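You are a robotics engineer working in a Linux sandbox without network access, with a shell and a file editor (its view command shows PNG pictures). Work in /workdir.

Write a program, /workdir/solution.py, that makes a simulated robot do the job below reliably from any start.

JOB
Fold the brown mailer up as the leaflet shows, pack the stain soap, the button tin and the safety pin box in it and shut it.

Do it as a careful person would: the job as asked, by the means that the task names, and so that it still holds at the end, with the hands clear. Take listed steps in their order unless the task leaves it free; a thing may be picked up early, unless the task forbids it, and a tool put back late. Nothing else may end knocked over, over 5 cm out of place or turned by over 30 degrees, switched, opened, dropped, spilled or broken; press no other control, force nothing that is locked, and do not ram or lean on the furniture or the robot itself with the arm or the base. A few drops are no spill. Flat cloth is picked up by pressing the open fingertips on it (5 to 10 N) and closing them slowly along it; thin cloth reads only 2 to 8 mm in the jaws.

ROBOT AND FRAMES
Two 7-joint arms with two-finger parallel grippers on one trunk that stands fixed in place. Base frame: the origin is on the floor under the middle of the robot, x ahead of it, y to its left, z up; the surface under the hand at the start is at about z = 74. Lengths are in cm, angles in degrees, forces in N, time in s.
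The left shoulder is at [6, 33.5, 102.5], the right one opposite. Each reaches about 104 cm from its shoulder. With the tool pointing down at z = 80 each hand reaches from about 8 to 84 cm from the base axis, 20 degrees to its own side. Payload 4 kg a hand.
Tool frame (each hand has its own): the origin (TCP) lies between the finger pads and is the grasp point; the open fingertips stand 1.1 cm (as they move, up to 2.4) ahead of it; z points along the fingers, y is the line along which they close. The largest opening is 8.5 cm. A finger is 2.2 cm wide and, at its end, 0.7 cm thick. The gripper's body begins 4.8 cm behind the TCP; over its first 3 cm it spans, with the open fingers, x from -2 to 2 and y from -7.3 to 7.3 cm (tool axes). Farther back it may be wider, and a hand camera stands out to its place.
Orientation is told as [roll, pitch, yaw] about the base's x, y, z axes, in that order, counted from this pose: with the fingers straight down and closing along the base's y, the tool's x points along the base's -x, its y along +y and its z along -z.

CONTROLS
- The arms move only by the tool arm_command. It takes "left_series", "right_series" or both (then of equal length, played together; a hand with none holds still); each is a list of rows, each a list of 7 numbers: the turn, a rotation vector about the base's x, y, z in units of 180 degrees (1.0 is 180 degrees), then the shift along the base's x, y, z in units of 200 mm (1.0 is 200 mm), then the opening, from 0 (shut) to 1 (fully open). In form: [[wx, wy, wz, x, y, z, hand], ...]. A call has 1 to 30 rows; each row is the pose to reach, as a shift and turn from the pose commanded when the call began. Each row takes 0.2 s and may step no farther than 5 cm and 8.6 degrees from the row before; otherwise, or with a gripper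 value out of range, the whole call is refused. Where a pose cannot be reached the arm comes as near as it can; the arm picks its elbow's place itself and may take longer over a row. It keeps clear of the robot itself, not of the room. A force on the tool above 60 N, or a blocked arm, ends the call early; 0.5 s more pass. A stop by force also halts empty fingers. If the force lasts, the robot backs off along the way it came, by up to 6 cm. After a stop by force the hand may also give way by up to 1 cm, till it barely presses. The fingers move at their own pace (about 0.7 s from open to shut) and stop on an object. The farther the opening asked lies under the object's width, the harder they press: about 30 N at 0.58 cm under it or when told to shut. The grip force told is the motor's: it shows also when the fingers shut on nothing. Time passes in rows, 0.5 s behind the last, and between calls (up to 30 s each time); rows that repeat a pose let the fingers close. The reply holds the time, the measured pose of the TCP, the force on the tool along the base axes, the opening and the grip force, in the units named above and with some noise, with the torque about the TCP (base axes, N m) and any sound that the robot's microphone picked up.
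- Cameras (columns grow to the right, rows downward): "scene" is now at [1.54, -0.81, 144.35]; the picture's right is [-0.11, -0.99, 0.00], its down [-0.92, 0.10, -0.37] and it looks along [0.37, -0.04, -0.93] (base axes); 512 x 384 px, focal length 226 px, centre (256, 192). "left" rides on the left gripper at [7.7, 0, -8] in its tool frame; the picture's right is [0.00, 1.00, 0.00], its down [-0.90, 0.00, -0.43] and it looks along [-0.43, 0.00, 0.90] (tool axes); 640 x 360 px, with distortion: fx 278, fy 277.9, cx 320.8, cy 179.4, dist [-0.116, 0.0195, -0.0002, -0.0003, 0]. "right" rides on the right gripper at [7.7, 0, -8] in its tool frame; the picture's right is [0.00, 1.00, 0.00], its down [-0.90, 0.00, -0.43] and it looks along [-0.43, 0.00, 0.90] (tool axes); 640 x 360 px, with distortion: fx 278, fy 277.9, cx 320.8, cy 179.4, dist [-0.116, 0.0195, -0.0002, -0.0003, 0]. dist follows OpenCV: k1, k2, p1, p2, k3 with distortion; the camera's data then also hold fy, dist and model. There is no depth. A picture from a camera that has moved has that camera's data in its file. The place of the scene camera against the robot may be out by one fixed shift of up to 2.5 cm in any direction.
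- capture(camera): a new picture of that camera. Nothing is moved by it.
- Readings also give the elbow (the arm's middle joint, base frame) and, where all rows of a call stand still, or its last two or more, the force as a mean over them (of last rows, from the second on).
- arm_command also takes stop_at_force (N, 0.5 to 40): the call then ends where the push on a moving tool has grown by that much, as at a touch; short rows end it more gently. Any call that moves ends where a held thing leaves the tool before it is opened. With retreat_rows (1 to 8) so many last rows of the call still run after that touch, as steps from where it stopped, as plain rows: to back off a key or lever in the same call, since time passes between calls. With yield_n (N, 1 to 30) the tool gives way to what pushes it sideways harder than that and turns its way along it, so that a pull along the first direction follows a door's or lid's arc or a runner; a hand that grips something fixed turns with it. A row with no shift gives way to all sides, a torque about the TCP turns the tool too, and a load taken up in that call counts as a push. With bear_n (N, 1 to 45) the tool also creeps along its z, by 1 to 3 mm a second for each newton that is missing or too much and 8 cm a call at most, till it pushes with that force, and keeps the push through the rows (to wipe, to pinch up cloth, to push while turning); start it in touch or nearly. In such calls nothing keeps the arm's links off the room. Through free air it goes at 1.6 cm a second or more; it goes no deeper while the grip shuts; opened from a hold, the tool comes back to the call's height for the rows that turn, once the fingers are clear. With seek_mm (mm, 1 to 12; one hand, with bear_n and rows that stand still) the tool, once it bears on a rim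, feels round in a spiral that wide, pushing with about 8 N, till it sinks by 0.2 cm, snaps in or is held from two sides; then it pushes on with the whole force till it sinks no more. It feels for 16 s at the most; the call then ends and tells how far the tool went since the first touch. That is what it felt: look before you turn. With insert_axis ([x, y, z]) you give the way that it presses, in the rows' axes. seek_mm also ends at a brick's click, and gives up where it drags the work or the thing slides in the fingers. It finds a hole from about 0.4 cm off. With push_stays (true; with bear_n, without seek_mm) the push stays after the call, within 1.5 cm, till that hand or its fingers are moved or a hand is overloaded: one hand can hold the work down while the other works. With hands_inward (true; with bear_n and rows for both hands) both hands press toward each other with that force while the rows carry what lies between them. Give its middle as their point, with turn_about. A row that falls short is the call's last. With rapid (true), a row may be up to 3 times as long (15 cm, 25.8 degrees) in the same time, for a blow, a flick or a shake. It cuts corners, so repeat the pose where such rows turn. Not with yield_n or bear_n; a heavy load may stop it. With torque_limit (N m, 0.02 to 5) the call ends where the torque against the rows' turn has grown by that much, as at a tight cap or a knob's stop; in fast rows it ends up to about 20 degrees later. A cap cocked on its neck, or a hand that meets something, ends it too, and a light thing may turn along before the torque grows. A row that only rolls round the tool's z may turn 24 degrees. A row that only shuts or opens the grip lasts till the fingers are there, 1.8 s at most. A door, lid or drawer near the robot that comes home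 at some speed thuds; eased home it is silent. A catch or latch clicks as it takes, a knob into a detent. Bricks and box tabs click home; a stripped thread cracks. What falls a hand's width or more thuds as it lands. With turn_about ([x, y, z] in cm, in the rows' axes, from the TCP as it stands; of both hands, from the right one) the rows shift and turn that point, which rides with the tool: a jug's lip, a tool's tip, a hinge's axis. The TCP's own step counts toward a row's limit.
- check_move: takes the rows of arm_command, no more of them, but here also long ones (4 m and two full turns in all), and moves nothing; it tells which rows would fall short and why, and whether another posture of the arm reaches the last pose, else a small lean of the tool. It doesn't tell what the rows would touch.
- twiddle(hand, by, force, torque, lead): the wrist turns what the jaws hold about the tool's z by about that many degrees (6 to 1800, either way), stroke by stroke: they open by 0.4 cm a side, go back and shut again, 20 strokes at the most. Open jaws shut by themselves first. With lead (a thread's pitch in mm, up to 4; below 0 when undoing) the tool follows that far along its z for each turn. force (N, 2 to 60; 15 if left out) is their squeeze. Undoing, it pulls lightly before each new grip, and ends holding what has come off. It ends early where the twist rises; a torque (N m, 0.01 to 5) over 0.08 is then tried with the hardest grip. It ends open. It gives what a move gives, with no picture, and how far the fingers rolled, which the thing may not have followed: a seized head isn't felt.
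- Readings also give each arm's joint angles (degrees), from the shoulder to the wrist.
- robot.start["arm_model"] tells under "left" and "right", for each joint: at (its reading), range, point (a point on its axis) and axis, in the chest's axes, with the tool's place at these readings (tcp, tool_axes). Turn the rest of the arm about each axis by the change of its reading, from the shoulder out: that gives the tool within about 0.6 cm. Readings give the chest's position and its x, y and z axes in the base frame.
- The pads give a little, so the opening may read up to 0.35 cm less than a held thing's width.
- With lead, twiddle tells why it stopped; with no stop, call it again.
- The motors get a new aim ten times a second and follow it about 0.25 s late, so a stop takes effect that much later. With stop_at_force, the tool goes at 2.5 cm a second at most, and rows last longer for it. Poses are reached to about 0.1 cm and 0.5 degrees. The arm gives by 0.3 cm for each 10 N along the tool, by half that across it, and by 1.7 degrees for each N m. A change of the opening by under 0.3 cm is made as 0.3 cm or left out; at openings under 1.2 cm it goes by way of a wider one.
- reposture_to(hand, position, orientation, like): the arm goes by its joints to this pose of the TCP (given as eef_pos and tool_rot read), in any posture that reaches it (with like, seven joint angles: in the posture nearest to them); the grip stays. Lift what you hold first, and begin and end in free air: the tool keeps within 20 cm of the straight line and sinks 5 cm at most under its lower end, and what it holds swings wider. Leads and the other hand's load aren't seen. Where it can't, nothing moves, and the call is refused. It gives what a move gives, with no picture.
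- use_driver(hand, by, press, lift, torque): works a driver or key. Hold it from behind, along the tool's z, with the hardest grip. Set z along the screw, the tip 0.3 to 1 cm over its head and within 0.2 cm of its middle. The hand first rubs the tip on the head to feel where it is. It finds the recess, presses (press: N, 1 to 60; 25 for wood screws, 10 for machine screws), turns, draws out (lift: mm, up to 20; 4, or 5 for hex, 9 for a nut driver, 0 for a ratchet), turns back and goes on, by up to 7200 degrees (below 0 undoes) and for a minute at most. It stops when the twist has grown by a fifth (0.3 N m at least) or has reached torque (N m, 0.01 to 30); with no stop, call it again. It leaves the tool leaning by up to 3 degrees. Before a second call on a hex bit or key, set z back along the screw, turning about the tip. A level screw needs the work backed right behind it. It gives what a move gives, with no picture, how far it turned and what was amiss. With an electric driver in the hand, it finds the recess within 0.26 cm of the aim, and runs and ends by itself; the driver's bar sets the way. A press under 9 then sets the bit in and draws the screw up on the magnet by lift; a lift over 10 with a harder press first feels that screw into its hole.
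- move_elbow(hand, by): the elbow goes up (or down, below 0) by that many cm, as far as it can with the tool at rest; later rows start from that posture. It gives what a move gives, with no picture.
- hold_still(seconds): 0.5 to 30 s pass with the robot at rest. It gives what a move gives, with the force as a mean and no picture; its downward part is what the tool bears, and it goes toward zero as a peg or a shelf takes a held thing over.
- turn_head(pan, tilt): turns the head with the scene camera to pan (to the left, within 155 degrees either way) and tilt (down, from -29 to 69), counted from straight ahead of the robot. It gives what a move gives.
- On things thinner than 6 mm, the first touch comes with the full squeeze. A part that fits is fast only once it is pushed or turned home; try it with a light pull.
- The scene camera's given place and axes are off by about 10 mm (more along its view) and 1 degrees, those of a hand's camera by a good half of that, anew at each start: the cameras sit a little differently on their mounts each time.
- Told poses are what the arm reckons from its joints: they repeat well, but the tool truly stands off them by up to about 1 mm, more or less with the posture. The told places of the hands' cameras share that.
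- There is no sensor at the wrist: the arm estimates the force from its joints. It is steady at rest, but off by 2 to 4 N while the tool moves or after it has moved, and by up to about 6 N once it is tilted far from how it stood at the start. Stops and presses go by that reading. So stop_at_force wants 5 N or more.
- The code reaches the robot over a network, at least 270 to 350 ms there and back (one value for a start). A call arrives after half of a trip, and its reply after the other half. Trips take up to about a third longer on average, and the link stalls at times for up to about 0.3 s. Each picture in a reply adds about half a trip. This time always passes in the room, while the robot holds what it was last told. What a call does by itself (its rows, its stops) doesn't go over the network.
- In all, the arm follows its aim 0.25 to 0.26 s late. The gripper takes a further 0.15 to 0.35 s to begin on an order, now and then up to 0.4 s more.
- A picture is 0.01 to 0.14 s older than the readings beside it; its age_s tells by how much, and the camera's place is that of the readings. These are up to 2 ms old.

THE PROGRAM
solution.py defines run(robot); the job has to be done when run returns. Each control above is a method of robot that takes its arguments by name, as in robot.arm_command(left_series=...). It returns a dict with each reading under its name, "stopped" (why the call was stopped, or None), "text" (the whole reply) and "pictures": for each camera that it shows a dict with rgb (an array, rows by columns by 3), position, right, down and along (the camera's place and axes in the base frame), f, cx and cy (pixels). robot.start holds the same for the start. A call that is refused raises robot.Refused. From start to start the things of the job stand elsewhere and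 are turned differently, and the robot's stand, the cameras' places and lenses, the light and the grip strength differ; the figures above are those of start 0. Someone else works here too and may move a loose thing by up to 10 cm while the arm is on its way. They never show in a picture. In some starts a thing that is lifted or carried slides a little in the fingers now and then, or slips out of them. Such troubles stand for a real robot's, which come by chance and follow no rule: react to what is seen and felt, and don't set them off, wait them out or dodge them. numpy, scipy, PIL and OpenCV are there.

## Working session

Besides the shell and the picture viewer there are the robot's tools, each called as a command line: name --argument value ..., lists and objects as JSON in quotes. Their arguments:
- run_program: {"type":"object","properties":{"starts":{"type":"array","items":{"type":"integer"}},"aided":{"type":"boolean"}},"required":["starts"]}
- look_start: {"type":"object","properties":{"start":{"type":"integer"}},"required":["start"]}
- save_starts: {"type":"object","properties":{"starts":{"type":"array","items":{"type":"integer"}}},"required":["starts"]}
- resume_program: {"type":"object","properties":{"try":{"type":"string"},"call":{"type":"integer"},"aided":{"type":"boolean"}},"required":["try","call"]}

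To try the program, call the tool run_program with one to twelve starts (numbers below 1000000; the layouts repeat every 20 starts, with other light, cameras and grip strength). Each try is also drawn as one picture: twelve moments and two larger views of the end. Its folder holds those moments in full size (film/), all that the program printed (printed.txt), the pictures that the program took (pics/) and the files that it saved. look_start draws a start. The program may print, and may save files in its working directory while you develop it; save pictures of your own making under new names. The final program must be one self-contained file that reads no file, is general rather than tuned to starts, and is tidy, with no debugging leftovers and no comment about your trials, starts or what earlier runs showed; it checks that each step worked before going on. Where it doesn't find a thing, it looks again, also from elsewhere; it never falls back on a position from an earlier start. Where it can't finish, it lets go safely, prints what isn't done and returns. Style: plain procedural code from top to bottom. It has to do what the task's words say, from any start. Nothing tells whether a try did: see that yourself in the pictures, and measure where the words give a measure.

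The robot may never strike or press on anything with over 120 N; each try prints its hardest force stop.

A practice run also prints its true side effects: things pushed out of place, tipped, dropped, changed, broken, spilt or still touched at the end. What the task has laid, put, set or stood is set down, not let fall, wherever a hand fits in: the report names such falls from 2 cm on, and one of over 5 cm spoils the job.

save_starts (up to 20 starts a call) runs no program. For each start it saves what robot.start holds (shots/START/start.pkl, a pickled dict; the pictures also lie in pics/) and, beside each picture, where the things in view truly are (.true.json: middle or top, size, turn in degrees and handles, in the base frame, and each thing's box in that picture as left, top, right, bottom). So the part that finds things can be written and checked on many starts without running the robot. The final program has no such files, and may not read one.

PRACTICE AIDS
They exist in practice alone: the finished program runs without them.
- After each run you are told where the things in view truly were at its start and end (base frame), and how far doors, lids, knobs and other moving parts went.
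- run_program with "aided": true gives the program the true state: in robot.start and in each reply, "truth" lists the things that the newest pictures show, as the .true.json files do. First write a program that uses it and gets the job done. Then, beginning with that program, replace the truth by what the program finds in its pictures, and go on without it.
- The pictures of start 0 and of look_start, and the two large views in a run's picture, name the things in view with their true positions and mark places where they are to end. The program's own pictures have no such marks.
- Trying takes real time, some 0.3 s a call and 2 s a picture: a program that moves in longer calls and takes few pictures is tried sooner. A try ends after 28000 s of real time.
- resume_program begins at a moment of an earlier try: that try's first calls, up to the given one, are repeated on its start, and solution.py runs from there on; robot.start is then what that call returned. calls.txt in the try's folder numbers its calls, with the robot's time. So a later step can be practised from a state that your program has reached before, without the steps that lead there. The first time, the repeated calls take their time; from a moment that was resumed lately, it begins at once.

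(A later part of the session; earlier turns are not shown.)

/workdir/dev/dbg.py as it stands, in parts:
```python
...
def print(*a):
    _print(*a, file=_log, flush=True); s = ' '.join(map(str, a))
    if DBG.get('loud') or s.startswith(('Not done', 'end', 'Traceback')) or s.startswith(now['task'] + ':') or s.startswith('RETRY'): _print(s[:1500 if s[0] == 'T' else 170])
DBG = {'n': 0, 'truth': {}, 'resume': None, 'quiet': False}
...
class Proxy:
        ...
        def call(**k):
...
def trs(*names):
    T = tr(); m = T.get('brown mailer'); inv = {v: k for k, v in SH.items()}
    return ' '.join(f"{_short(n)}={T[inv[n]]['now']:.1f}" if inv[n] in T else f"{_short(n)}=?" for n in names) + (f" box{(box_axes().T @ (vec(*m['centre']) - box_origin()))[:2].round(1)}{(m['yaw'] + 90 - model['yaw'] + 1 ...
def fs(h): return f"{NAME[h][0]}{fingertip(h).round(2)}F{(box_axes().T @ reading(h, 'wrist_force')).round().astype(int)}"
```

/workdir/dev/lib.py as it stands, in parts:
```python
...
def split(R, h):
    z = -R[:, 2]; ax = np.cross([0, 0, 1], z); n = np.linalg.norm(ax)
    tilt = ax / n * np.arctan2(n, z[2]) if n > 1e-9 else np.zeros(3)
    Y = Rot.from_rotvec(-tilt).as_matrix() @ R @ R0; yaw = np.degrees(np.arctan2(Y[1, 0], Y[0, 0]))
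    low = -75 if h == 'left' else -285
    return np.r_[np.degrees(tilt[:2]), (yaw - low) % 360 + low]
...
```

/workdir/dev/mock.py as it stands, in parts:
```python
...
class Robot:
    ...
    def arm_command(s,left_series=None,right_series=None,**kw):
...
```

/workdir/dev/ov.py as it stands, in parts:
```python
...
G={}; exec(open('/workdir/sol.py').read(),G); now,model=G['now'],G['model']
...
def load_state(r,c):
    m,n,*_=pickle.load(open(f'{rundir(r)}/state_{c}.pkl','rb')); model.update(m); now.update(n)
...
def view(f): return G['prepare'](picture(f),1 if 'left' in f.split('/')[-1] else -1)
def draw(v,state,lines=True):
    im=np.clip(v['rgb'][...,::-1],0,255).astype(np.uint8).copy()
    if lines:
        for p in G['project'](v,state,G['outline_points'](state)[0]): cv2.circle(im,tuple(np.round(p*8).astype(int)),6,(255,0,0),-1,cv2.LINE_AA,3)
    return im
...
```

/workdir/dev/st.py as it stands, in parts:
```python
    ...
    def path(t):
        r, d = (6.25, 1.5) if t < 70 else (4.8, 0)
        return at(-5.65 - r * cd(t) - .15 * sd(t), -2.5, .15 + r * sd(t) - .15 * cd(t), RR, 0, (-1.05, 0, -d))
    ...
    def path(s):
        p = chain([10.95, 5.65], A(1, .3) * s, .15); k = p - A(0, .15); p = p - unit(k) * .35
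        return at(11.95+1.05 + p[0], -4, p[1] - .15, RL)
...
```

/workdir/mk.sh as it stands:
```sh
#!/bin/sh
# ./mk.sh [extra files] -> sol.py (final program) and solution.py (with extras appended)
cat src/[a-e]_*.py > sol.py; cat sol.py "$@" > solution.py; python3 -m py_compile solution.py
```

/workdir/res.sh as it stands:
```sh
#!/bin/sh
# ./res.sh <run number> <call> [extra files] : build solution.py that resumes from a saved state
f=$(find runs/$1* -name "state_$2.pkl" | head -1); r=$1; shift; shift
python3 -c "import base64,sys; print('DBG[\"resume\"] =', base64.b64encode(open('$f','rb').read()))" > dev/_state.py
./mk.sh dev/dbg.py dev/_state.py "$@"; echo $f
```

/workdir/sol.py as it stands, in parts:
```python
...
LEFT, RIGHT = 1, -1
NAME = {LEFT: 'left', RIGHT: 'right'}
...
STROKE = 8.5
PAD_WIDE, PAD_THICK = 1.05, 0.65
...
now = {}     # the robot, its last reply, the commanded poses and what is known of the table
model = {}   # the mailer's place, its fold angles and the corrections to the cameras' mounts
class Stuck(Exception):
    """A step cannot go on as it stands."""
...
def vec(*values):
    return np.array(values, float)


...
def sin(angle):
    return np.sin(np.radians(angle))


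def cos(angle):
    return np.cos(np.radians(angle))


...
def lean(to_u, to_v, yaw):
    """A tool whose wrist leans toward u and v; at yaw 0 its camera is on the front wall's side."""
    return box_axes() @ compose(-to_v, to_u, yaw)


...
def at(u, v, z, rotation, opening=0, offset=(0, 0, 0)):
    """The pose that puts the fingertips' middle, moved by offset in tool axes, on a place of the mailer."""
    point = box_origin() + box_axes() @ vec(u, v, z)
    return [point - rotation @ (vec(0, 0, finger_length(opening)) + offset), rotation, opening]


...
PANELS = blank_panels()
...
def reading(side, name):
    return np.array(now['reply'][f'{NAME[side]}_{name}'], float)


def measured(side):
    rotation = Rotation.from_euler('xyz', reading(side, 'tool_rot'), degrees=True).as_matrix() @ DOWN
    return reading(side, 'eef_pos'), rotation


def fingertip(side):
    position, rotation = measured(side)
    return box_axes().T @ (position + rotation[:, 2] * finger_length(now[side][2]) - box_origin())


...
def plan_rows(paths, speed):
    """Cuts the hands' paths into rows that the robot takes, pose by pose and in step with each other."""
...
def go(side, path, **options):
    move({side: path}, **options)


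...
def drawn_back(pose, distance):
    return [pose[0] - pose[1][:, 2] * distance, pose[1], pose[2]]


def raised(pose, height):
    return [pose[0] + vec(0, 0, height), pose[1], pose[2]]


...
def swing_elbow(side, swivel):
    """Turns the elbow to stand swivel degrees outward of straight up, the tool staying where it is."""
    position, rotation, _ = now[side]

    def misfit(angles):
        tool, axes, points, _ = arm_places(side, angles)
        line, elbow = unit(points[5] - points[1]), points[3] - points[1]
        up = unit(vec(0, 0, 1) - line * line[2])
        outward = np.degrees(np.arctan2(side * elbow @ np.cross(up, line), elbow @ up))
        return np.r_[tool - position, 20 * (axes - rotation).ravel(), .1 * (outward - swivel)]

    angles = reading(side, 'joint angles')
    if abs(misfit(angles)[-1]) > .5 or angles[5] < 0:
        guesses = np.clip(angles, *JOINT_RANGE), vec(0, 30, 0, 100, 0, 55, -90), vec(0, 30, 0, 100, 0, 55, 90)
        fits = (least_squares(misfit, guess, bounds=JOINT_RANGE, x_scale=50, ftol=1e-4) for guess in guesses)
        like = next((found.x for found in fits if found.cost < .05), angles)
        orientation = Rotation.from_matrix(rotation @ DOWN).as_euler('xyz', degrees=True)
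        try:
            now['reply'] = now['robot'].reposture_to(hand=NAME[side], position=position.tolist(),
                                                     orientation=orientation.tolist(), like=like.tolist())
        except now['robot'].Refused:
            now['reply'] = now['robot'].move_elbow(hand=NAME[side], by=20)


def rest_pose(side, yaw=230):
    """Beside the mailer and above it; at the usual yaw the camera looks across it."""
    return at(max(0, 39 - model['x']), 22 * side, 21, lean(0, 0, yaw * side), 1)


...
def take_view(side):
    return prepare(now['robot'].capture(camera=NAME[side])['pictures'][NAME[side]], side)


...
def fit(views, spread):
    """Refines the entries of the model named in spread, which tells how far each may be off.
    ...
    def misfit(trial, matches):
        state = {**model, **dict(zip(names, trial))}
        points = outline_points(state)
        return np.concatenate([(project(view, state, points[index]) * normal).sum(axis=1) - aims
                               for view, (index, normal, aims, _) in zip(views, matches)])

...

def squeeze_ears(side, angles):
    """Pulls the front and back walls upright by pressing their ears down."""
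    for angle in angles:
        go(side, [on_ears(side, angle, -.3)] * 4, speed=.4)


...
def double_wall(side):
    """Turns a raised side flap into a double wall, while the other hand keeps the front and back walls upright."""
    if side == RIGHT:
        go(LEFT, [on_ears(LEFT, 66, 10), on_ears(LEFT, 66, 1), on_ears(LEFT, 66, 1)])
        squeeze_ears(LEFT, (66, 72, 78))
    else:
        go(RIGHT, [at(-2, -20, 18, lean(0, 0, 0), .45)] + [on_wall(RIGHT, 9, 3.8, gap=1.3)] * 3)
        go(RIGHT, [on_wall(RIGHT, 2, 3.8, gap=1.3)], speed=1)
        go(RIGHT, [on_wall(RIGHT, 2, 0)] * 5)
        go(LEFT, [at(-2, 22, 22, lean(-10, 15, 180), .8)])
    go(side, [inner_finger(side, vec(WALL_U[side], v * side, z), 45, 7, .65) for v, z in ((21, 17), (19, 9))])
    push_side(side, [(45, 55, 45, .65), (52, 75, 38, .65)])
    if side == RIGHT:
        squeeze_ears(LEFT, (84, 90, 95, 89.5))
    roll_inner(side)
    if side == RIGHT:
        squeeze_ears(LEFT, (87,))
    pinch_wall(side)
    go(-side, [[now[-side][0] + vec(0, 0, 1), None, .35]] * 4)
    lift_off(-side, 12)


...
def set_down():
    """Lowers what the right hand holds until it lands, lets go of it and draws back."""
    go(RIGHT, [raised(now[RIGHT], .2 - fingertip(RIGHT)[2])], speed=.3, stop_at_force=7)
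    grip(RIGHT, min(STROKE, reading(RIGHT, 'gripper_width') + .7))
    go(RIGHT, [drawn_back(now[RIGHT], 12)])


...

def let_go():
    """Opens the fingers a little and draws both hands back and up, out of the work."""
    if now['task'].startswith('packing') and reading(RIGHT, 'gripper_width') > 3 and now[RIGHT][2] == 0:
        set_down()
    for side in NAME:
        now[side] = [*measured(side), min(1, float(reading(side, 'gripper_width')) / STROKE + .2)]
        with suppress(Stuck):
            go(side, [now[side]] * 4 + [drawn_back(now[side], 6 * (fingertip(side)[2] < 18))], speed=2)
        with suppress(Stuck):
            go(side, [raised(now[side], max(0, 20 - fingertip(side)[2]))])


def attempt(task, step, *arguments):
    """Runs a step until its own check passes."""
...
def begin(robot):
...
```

```bash
cd /workdir; cat runs/084_start44/log.txt | cut -c1-220; echo; cat runs/085_start44/log.txt | cut -c1-220; echo; grep -n "rolling the right" -A8 runs/083_start44/log.txt | cut -c1-220 | head -40; sed -n 225,260p runs/083_start44/calls.txt | cut -c1-200
```

```text
begin l[0.13 9.   5.35]F[-1  0  8] r[  0.01 -14.23   6.57]F[ 3 -3  3] 6.99 F=? B=? ro=61.1 rt=46.9 ri=2.6 rfe=86.8 rbe=86.1 box[-0.   0.2]0
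   l[0.12 8.99 5.31]F[-1 -1  7] r[ -0.   -10.93   6.07]F[ 2 -1  4] 7.05 F=? B=? ro=79.3 rt=67.4 ri=5.7 rfe=86.8 rbe=86.1 box[-0.   0.2]0
   l[0.06 8.96 5.25]F[-1 -1  6] r[ 0.01 -8.25  5.24]F[2 0 5] 5.48 F=? B=? ro=92.0 rt=70.0 ri=13.3 rfe=104.9 rbe=105.4 box[-0.   0.2]0
   l[0.04 8.96 5.23]F[-1 -1  5] r[-0.   -7.23  4.49]F[ 2 -1  4] 5.24 F=77.0 B=76.7 ro=93.9 rt=58.3 ri=48.2 rfe=108.3 rbe=107.9 box[-0.   0.2]0
   l[0.07 8.96 5.26]F[-1 -1  6] r[-0.05 -7.26  3.43]F[ 1 -1  2] 4.64 F=76.6 B=76.1 ro=89.6 rt=57.1 ri=71.2 rfe=93.3 rbe=94.2 box[-0.   0.2]0
   l[0.06 8.96 5.26]F[-1 -1  6] r[ 0.03 -7.47  3.06]F[2 0 4] 3.97 F=76.7 B=76.3 ro=88.1 rt=55.5 ri=83.2 rfe=89.0 rbe=? box[-0.   0.2]0
   l[0.04 8.95 5.23]F[-1 -1  6] r[-0.   -7.99  2.7 ]F[0 2 7] 2.75 F=77.3 B=77.2 ro=89.2 rt=46.6 ri=107.9 rfe=89.3 rbe=? box[-0.   0.1]0

71.55355786051342 70.0907282331714 86.86929943408033 88.38250650649391
above l[-0.03  9.3   7.41]F[ 0 -1  2] 7.13 F=72.1 B=69.7 ro=? rfe=? rbe=? lfe=87.0 lbe=87.1 box[-0.  -0.1]0
66 l[0.03 9.32 6.4 ]F[-1  1  7] 7.16 F=72.7 B=69.0 ro=? rfe=? rbe=? lfe=87.0 lbe=87.2 box[-0.  -0.1]0
72 l[0.03 9.2  6.19]F[0 1 8] 5.67 F=79.8 B=76.8 ro=? rfe=? rbe=? lfe=88.9 lbe=88.8 box[-0.  -0.1]0
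78 l[0.03 9.08 5.9 ]F[0 0 7] 4.4 F=86.2 B=83.1 ro=? rfe=? rbe=? lfe=91.0 lbe=90.7 box[-0.  -0.1]0
pushed l[0.08 9.04 5.91]F[ 0 -1  7] 4.4 F=? B=? ro=62.0 rfe=86.7 rbe=86.0 lfe=91.5 lbe=91.2 box[-0.  -0.1]0
84 l[0.02 9.01 5.55]F[-1 -1  6] 3.08 F=? B=? ro=62.0 rfe=88.6 rbe=87.2 lfe=92.2 lbe=91.8 box[-0.  -0.1]0
90 l[0.07 8.96 5.26]F[ 0 -1  7] 2.08 F=? B=? ro=62.0 rfe=86.8 rbe=88.6 lfe=89.9 lbe=91.7 box[-0.  -0.1]0
95 l[0.11 9.01 4.85]F[ 0 -1  6] 1.4 F=? B=? ro=61.8 rfe=87.7 rbe=88.5 lfe=89.0 lbe=90.4 box[-0.  0.]0
89.5 l[0.09 8.99 5.22]F[ 0 -1  4] 2.35 F=? B=? ro=61.8 rfe=86.8 rbe=86.1 lfe=89.2 lbe=90.6 box[-0.  0.]0

137:rolling the right wall @227 t=699
138-    228 l[-0.02 22.   20.99]F[0 0 0] r[ -0.04 -21.98  20.97]F[ 0 -1  0] 
139-    231 l[-0.04  9.31  7.91]F[ 0 -1  2] 
140-    232 l[0.04 9.32 6.37]F[-1 -1  6] 
141-    233 l[0.05 9.22 6.5 ]F[-1 -1  6] 
142-    234 l[0.03 9.08 6.14]F[-1  0  6] 
143-    235 l[0.04 9.04 5.94]F[-1 -1  8] r[ -0.03 -22.35   6.39]F[ 2 -1  1] 
144-    236 l[0.04 9.04 5.94]F[-1 -1  8] r[ -0.02 -14.23   6.56]F[ 3 -3  3] 
145-    237 l[0.11 9.04 5.75]F[-2  0  7] 
--
174:rolling the right wall: the mailer is not to be seen
175-    271 l[-0.05 22.01 21.02]F[-2  0  1] 
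176-    272 l[-0.05 22.01 21.02]F[-2  0  1] 
177-    273 r[  0.   -21.92  21.04]F[-1  1 -2] 
178-    274 r[  0.   -21.92  21.04]F[ 0  1 -2] 
179-    275 l[-0.05 22.   21.02]F[-2  0  1] r[ -0.02 -22.02  20.98]F[ 0  0 -1] 
180-    278 l[-8.01 19.05 27.  ]F[-1 -2  0] r[ -8.07 -19.05  26.93]F[ 1 -1 -1] 
181-    281 l[ 0.04 22.03 20.99]F[-1  0  1] r[  0.03 -22.03  20.99]F[ 0 -1  1] 
182-    282 l[-3.98 19.99 27.03]F[-1 -2  0] r[ -4.02 -20.06  27.01]F[ 1 -2  0] 
--
189:Not done, from rolling the right wall on: the mailer is not to be seen
190-end @289 t=837
225 699.4 s arm_command
226 699.7 s capture
227 700.3 s capture
228 708.5 s arm_command
229 712.2 s reposture_to
230 714.7 s reposture_to
231 717.1 s arm_command
232 719.4 s arm_command
233 721.0 s arm_command
234 722.8 s arm_command
235 725.4 s arm_command
236 728.1 s arm_command
237 729.9 s arm_command
238 732.1 s arm_command
239 734.9 s arm_command
240 736.6 s arm_command
241 738.4 s arm_command
242 740.3 s arm_command
243 742.0 s arm_command
244 743.5 s arm_command
245 745.1 s arm_command
246 747.5 s arm_command
247 749.2 s arm_command
248 751.4 s arm_command
249 753.1 s arm_command
250 755.3 s arm_command
251 757.1 s arm_command
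252 758.8 s arm_command
253 760.7 s arm_command
254 762.4 s arm_command
255 764.4 s arm_command
256 767.2 s arm_command
257 771.3 s arm_command
258 773.8 s arm_command
259 775.7 s arm_command
260 780.2 s arm_command
```

```bash
cd /workdir; python3 -c "
from PIL import Image
ims=[Image.open(p) for p in ['runs/084_start44/pics/289_left.png','runs/084_start44/pics/290_right.png','runs/085_start44/pics/312_left.png','runs/085_start44/pics/313_right.png']]
m=Image.new('RGB',(1280,720))
for k,i in enumerate(ims): m.paste(i,(640*(k%2),360*(k//2)))
m.save('v/m.png')"
```

```text
(no output)
```

View /workdir/v/m.png

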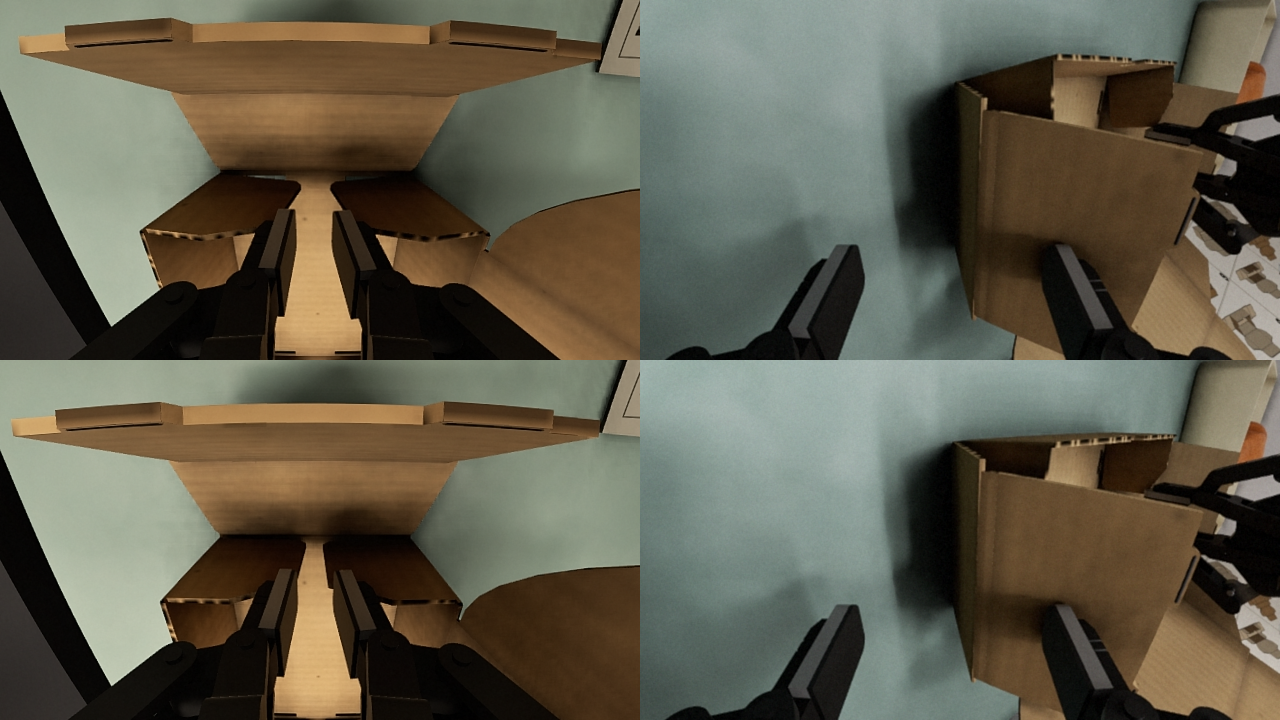

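```bash
cd /workdir; cat dev/ov.py; ls runs/083_start44/*.pkl; ls runs/084_start44/pics | head -30; ls runs/085_start44/pics | tail -12; cat dev/x.py; cat dev/once.py
```

```text
"""python3 dev/ov.py run state_call pic1 pic2.. : overlay a saved model on pictures"""
import sys,glob,json,pickle,numpy as np,cv2
G={}; exec(open('/workdir/sol.py').read(),G); now,model=G['now'],G['model']
def rundir(r): return glob.glob(f'/workdir/runs/{r}*')[0]
def load_state(r,c):
    m,n,*_=pickle.load(open(f'{rundir(r)}/state_{c}.pkl','rb')); model.update(m); now.update(n)
def picture(f):
    j=json.load(open(f[:-4]+'.json')); j['rgb']=cv2.imread(f)[...,::-1].copy(); return j
def view(f): return G['prepare'](picture(f),1 if 'left' in f.split('/')[-1] else -1)
def draw(v,state,lines=True):
    im=np.clip(v['rgb'][...,::-1],0,255).astype(np.uint8).copy()
    if lines:
        for p in G['project'](v,state,G['outline_points'](state)[0]): cv2.circle(im,tuple(np.round(p*8).astype(int)),6,(255,0,0),-1,cv2.LINE_AA,3)
    return im
def crop(v,im,state,size=(480,360),pad=30):
    p=G['project'](v,state,G['outline_points'](state)[0]); lo=np.maximum(p.min(0)-pad,0).astype(int); hi=np.minimum(p.max(0)+pad,(800,450)).astype(int)
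    a=im[lo[1]:hi[1],lo[0]:hi[0]][::-1,::-1]; s=min(size[0]/a.shape[1],size[1]/a.shape[0]); a=cv2.resize(a,None,fx=s,fy=s,interpolation=cv2.INTER_CUBIC)
    o=np.zeros((size[1],size[0],3),np.uint8); o[:a.shape[0],:a.shape[1]]=a[:size[1],:size[0]]; return o
if __name__=='__main__':
    load_state(sys.argv[1],sys.argv[2]); ims=[]
    for a in sys.argv[3:]:
        for f in sorted(glob.glob(f'{rundir(sys.argv[1])}/pics/{a}*.png')):
            v=view(f); ims.append(crop(v,draw(v,model),model,(640,420)))
    cv2.imwrite('/workdir/v/m.png',np.hstack(ims))
runs/083_start44/state_111.pkl
runs/083_start44/state_137.pkl
runs/083_start44/state_159.pkl
runs/083_start44/state_180.pkl
runs/083_start44/state_202.pkl
runs/083_start44/state_22.pkl
runs/083_start44/state_227.pkl
runs/083_start44/state_76.pkl
runs/083_start44/state_92.pkl
288_scene.json
288_scene.png
289_left.json
289_left.png
290_right.json
290_right.png
292_scene.json
292_scene.png
293_left.json
293_left.png
294_right.json
294_right.png
296_scene.json
296_scene.png
297_left.json
297_left.png
298_right.json
298_right.png
300_scene.json
300_scene.png
301_left.json
301_left.png
302_right.json
302_right.png
304_scene.json
304_scene.png
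305_left.json
305_left.png
306_right.json
306_right.png
307_scene.json
307_scene.png
308_left.json
308_left.png
309_right.json
309_right.png
311_scene.json
311_scene.png
312_left.json
312_left.png
313_right.json
313_right.png
DBG.update(vs={'lifting the lid': 1, 'folding the front wall': 0, 'raising the right wall': 1, 'packing the stain soap': 0, 'shutting the lid': 1})
def attempt(t, f, *a):
    if DBG.get('first'):
        if t != DBG['first']: return
        DBG['first'] = None
    if t == DBG.get('last'): raise Halt()
    print(f"{t} @{DBG['n']} t={now['reply']['time_s']:.0f}"); now['task'] = t
    pickle.dump((model, {k: v for k, v in now.items() if k not in ('robot', 'reply')}, DBG['n'], t, now['robot'].start['arm_model']), open(f"state_{DBG['n']}.pkl", 'wb'))
    try: ok = f(*a)
    except Stuck as e: print('STUCK', e); raise Halt()
    if not ok: print('FAILED'); raise Halt()
```

```bash
cd /workdir; export OMP_NUM_THREADS=1; ./mk.sh; cat > dev/t1.py <<'E'
import sys; sys.path.insert(0,'/workdir/dev')
from ov import *
import time
ims=[]
for f in ('runs/084_start44/pics/289_left.png','runs/085_start44/pics/312_left.png'):
  for use in ('l','lr'):
    load_state('083_start44',227)
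    n=int(f.split('/')[-1][:3])
    vs=[view(f)]+([view(f[:-12]+f'{n+1}_right.png')] if use=='lr' else [])
    model.update({'front':84,'back':84,('outer',-1):62,('top',-1):47,('inner',-1):3})
    now['creases']=('front','back')
    t=time.time(); 
    st,sh=G['fit'](vs,{'x':.3,'y':.3,'yaw':1,'front':8,'back':8,('outer',1):5,('top',1):5,('inner',1):5,('front ear',1):4,('back ear',1):4,'lid':5,('outer',-1):5,('top',-1):5})
    print(f,use,'fit',round(sh,2),round(st['front'],1),round(st['back'],1),round(st['x']-model['x'],2),round(st['y']-model['y'],2))
    ok=G['locate'](vs)
    print('   locate',ok,round(model['front'],1),round(model['back'],1),round(time.time()-t,2))
    if use=='l': ims.append(draw(vs[0],model))
cv2.imwrite('v/m.png',np.hstack(ims))
E
python3 dev/t1.py
```

```text
runs/084_start44/pics/289_left.png l fit 0.67 74.9 79.5 -0.1 -0.01
   locate False 84 84 1.68
runs/084_start44/pics/289_left.png lr fit 0.64 76.8 79.6 -0.11 0.0
   locate False 84 84 3.2
runs/085_start44/pics/312_left.png l fit 0.7 83.2 87.7 -0.2 -0.11
   locate False 84 84 1.77
runs/085_start44/pics/312_left.png lr fit 0.85 85.5 86.8 -0.01 0.02
   locate True 85.9 87.5 2.83
```

View /workdir/v/m.png

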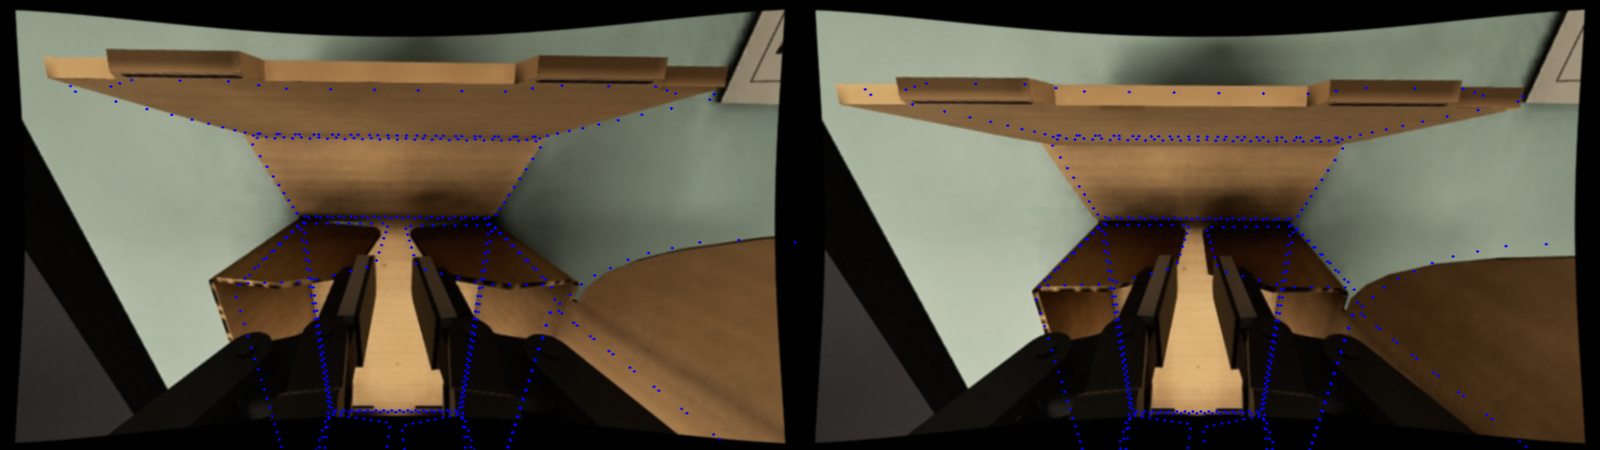

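```bash
cd /workdir; cat > dev/p1.py <<'E'
from dev.ed import *
fn(A,'move','''
def send(rows, options):
    """Sends each hand's rows in one call. Returns why they ended early, or ''."""
    series = {}
    for side in rows:
        position, rotation, _ = now[side]
        series[NAME[side] + '_series'] = [
            [*(Rotation.from_matrix(r @ rotation.T).as_rotvec() / np.pi).tolist(),
             *((p - position) / 20).tolist(), float(np.clip(o, 0, 1))] for p, r, o in rows[side]]
    reply = now['reply'] = now['robot'].arm_command(**series, **options)
    now['clicks'] += reply['text'].count('click')
    short = re.search(r'\\(row \\d+: [^;]*; short by [\\d.]+ cm and [\\d.]+ degrees\\)', reply['text'])
    for side in rows:
        now[side] = [*measured(side), rows[side][-1][2]] if short else rows[side][-1]
    if reply['stopped']:    # after a stop the robot counts from where both hands really are
        now.update({side: [*measured(side), now[side][2]] for side in NAME})
    return reply['stopped'] or (short[0] if short else '')


def move(paths, speed=4.0, loaded=False, **options):
    """Runs one path for each hand named, at speed cm a row at most. It goes on after a harmless stop."""
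    rows = plan_rows(paths, speed)
    idle = {side: [now[side]] * 2 for side in NAME if side not in paths}
    for _ in range(30):
        if not any(rows.values()):
            return
        stop = send({side: series[:30] for side, series in rows.items()}, options)
        short = re.search(r'^\\(row .* by ([\\d.]+) cm and ([\\d.]+) degrees', stop)
        nearly = bool(short) and float(short[1]) < 1.5 and float(short[2]) < 6
        if not stop:
            rows = {side: series[30:] for side, series in rows.items()}
        elif nearly or 'left the tool' in stop and not loaded:
            if any(np.linalg.norm(now[side][0] - idle[side][0][0]) > .15 for side in idle):
                send(plan_rows(idle, 1), {})
            done = int(re.search(r'row (\\d+)', stop)[1]) - (not nearly)
            rows = plan_rows({side: series[done:] or [now[side]] for side, series in rows.items()}, 4.9)
        elif 'as much as was asked' in stop:
            return
        else:
            raise Stuck(stop)
    raise Stuck('the arm keeps stopping')
''')
sub(A,"if abs(misfit(angles)[-1]) > .5 or angles[5] < 0:","if abs(misfit(angles)[-1]) > .5 or angles[5] < 0 or np.linalg.norm(measured(side)[0] - position) > .15:")
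fn(E,'let_go','''
def let_go():
    """Opens the fingers a little and draws both hands back and up, out of the work."""
    if now['task'].startswith('packing') and reading(RIGHT, 'gripper_width') > 3 and now[RIGHT][2] == 0:
        with suppress(Stuck):
            set_down()
    for side in NAME:
        eased = [*measured(side), min(1, float(reading(side, 'gripper_width')) / STROKE + .2)]
        with suppress(Stuck):
            go(side, [eased] * 4 + [drawn_back(eased, 6 * (fingertip(side)[2] < 18))], speed=2)
        with suppress(Stuck):
            go(side, [raised(now[side], max(0, 20 - fingertip(side)[2]))])
''')
fn(C,'on_ears','''
def on_ears(angle, height):
    """The left fingertips on the slanted corners of both left ears, for walls that stand at this angle."""
    u = 5.65 + 5.2 * cos(angle) - 3.9 * sin(angle)
    z = .15 + 5.2 * sin(angle) + 3.9 * cos(angle) + height
    return at(0, np.interp(angle, [66, 80], [9.3, 9.0]), z, lean(0, 0, 270), 2 * (u - PAD_THICK) / STROKE)
''')
fn(C,'squeeze_ears','''
def squeeze_ears(angles, depth):
    """Pulls the front and back walls upright by pressing their ears down and together."""
    for angle in angles:
        go(LEFT, [on_ears(angle, -depth)] * 4, speed=.4)


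def walls_upright():
    model.update({'front': 84, 'back': 84, ('outer', RIGHT): 62})
    spread = {'x': .3, 'y': .3, 'yaw': 1, **{name: 6 for name in PANELS if model[name]}}
    seen, _ = fit([take_view(LEFT), take_view(RIGHT)], spread)
    return seen['front'] + seen['back'] > 163
''')
sub(C,'''        go(LEFT, [on_ears(LEFT, 66, 10), on_ears(LEFT, 66, 1), on_ears(LEFT, 66, 1)])
        squeeze_ears(LEFT, (66, 72, 78))
''','''        go(LEFT, [on_ears(66, 10), on_ears(66, 1), on_ears(66, 1)])
        squeeze_ears((66, 72, 78), .55)
''')
sub(C,'''        squeeze_ears(LEFT, (84, 90, 95, 89.5))
''','''        squeeze_ears((84, 90, 95), .55)
        squeeze_ears((89.5,), .3)
        if not walls_upright():
            raise Stuck('the fingers slipped on the ears')
''')
sub(C,"squeeze_ears(LEFT, (87,))","squeeze_ears((87,), .3)")
E
PYTHONPATH=. python3 dev/p1.py; cat > dev/e36.py <<'E'
def run(robot):
    DBG['loud'] = 1
    begin(robot); now['task'] = 'x'
    side = RIGHT
    now[RIGHT] = rest_pose(RIGHT, 0); now[LEFT] = rest_pose(LEFT, 270)
    def st(tag): print(tag, fs(LEFT), reading(LEFT, 'gripper_width'), trs('front', 'back', ('outer', side), ('front ear', LEFT), ('back ear', LEFT)))
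    x0, y0 = model['x'], model['y']
    for depth, dx, dy in ((.55, 0, 0), (.55, .3, 0), (.55, -.3, .3), (.55, 0, -.3), (.3, 0, 0), (.3, .3, 0), (.3, 0, -.3), (.75, 0, 0)):
        model.update(x=x0 + dx, y=y0 + dy)
        go(LEFT, [on_ears(66, 4), on_ears(66, 1), on_ears(66, 1)]); st(f'--- {depth} {dx} {dy}')
        squeeze_ears((66, 72, 78), depth); st(78)
        squeeze_ears((84, 90, 95), depth); st(95)
        squeeze_ears((89.5,), .3); st(89.5)
        m = dict(model); model.update({'front': 84, 'back': 84}); seen, sh = fit([take_view(LEFT), take_view(RIGHT)], {'x': .3, 'y': .3, 'yaw': 1, **{name: 6 for name in PANELS if model[name]}}); print('    seen', round(seen['front'], 1), round(seen['back'], 1), round(sh, 2)); model.update(m)
        go(LEFT, [[now[LEFT][0] + vec(0, 0, 1), None, .35]] * 4 + [raised(now[LEFT], 4)])
E
./res.sh 083_start44 227 dev/e36.py
```

```text
runs/083_start44/state_227.pkl
```

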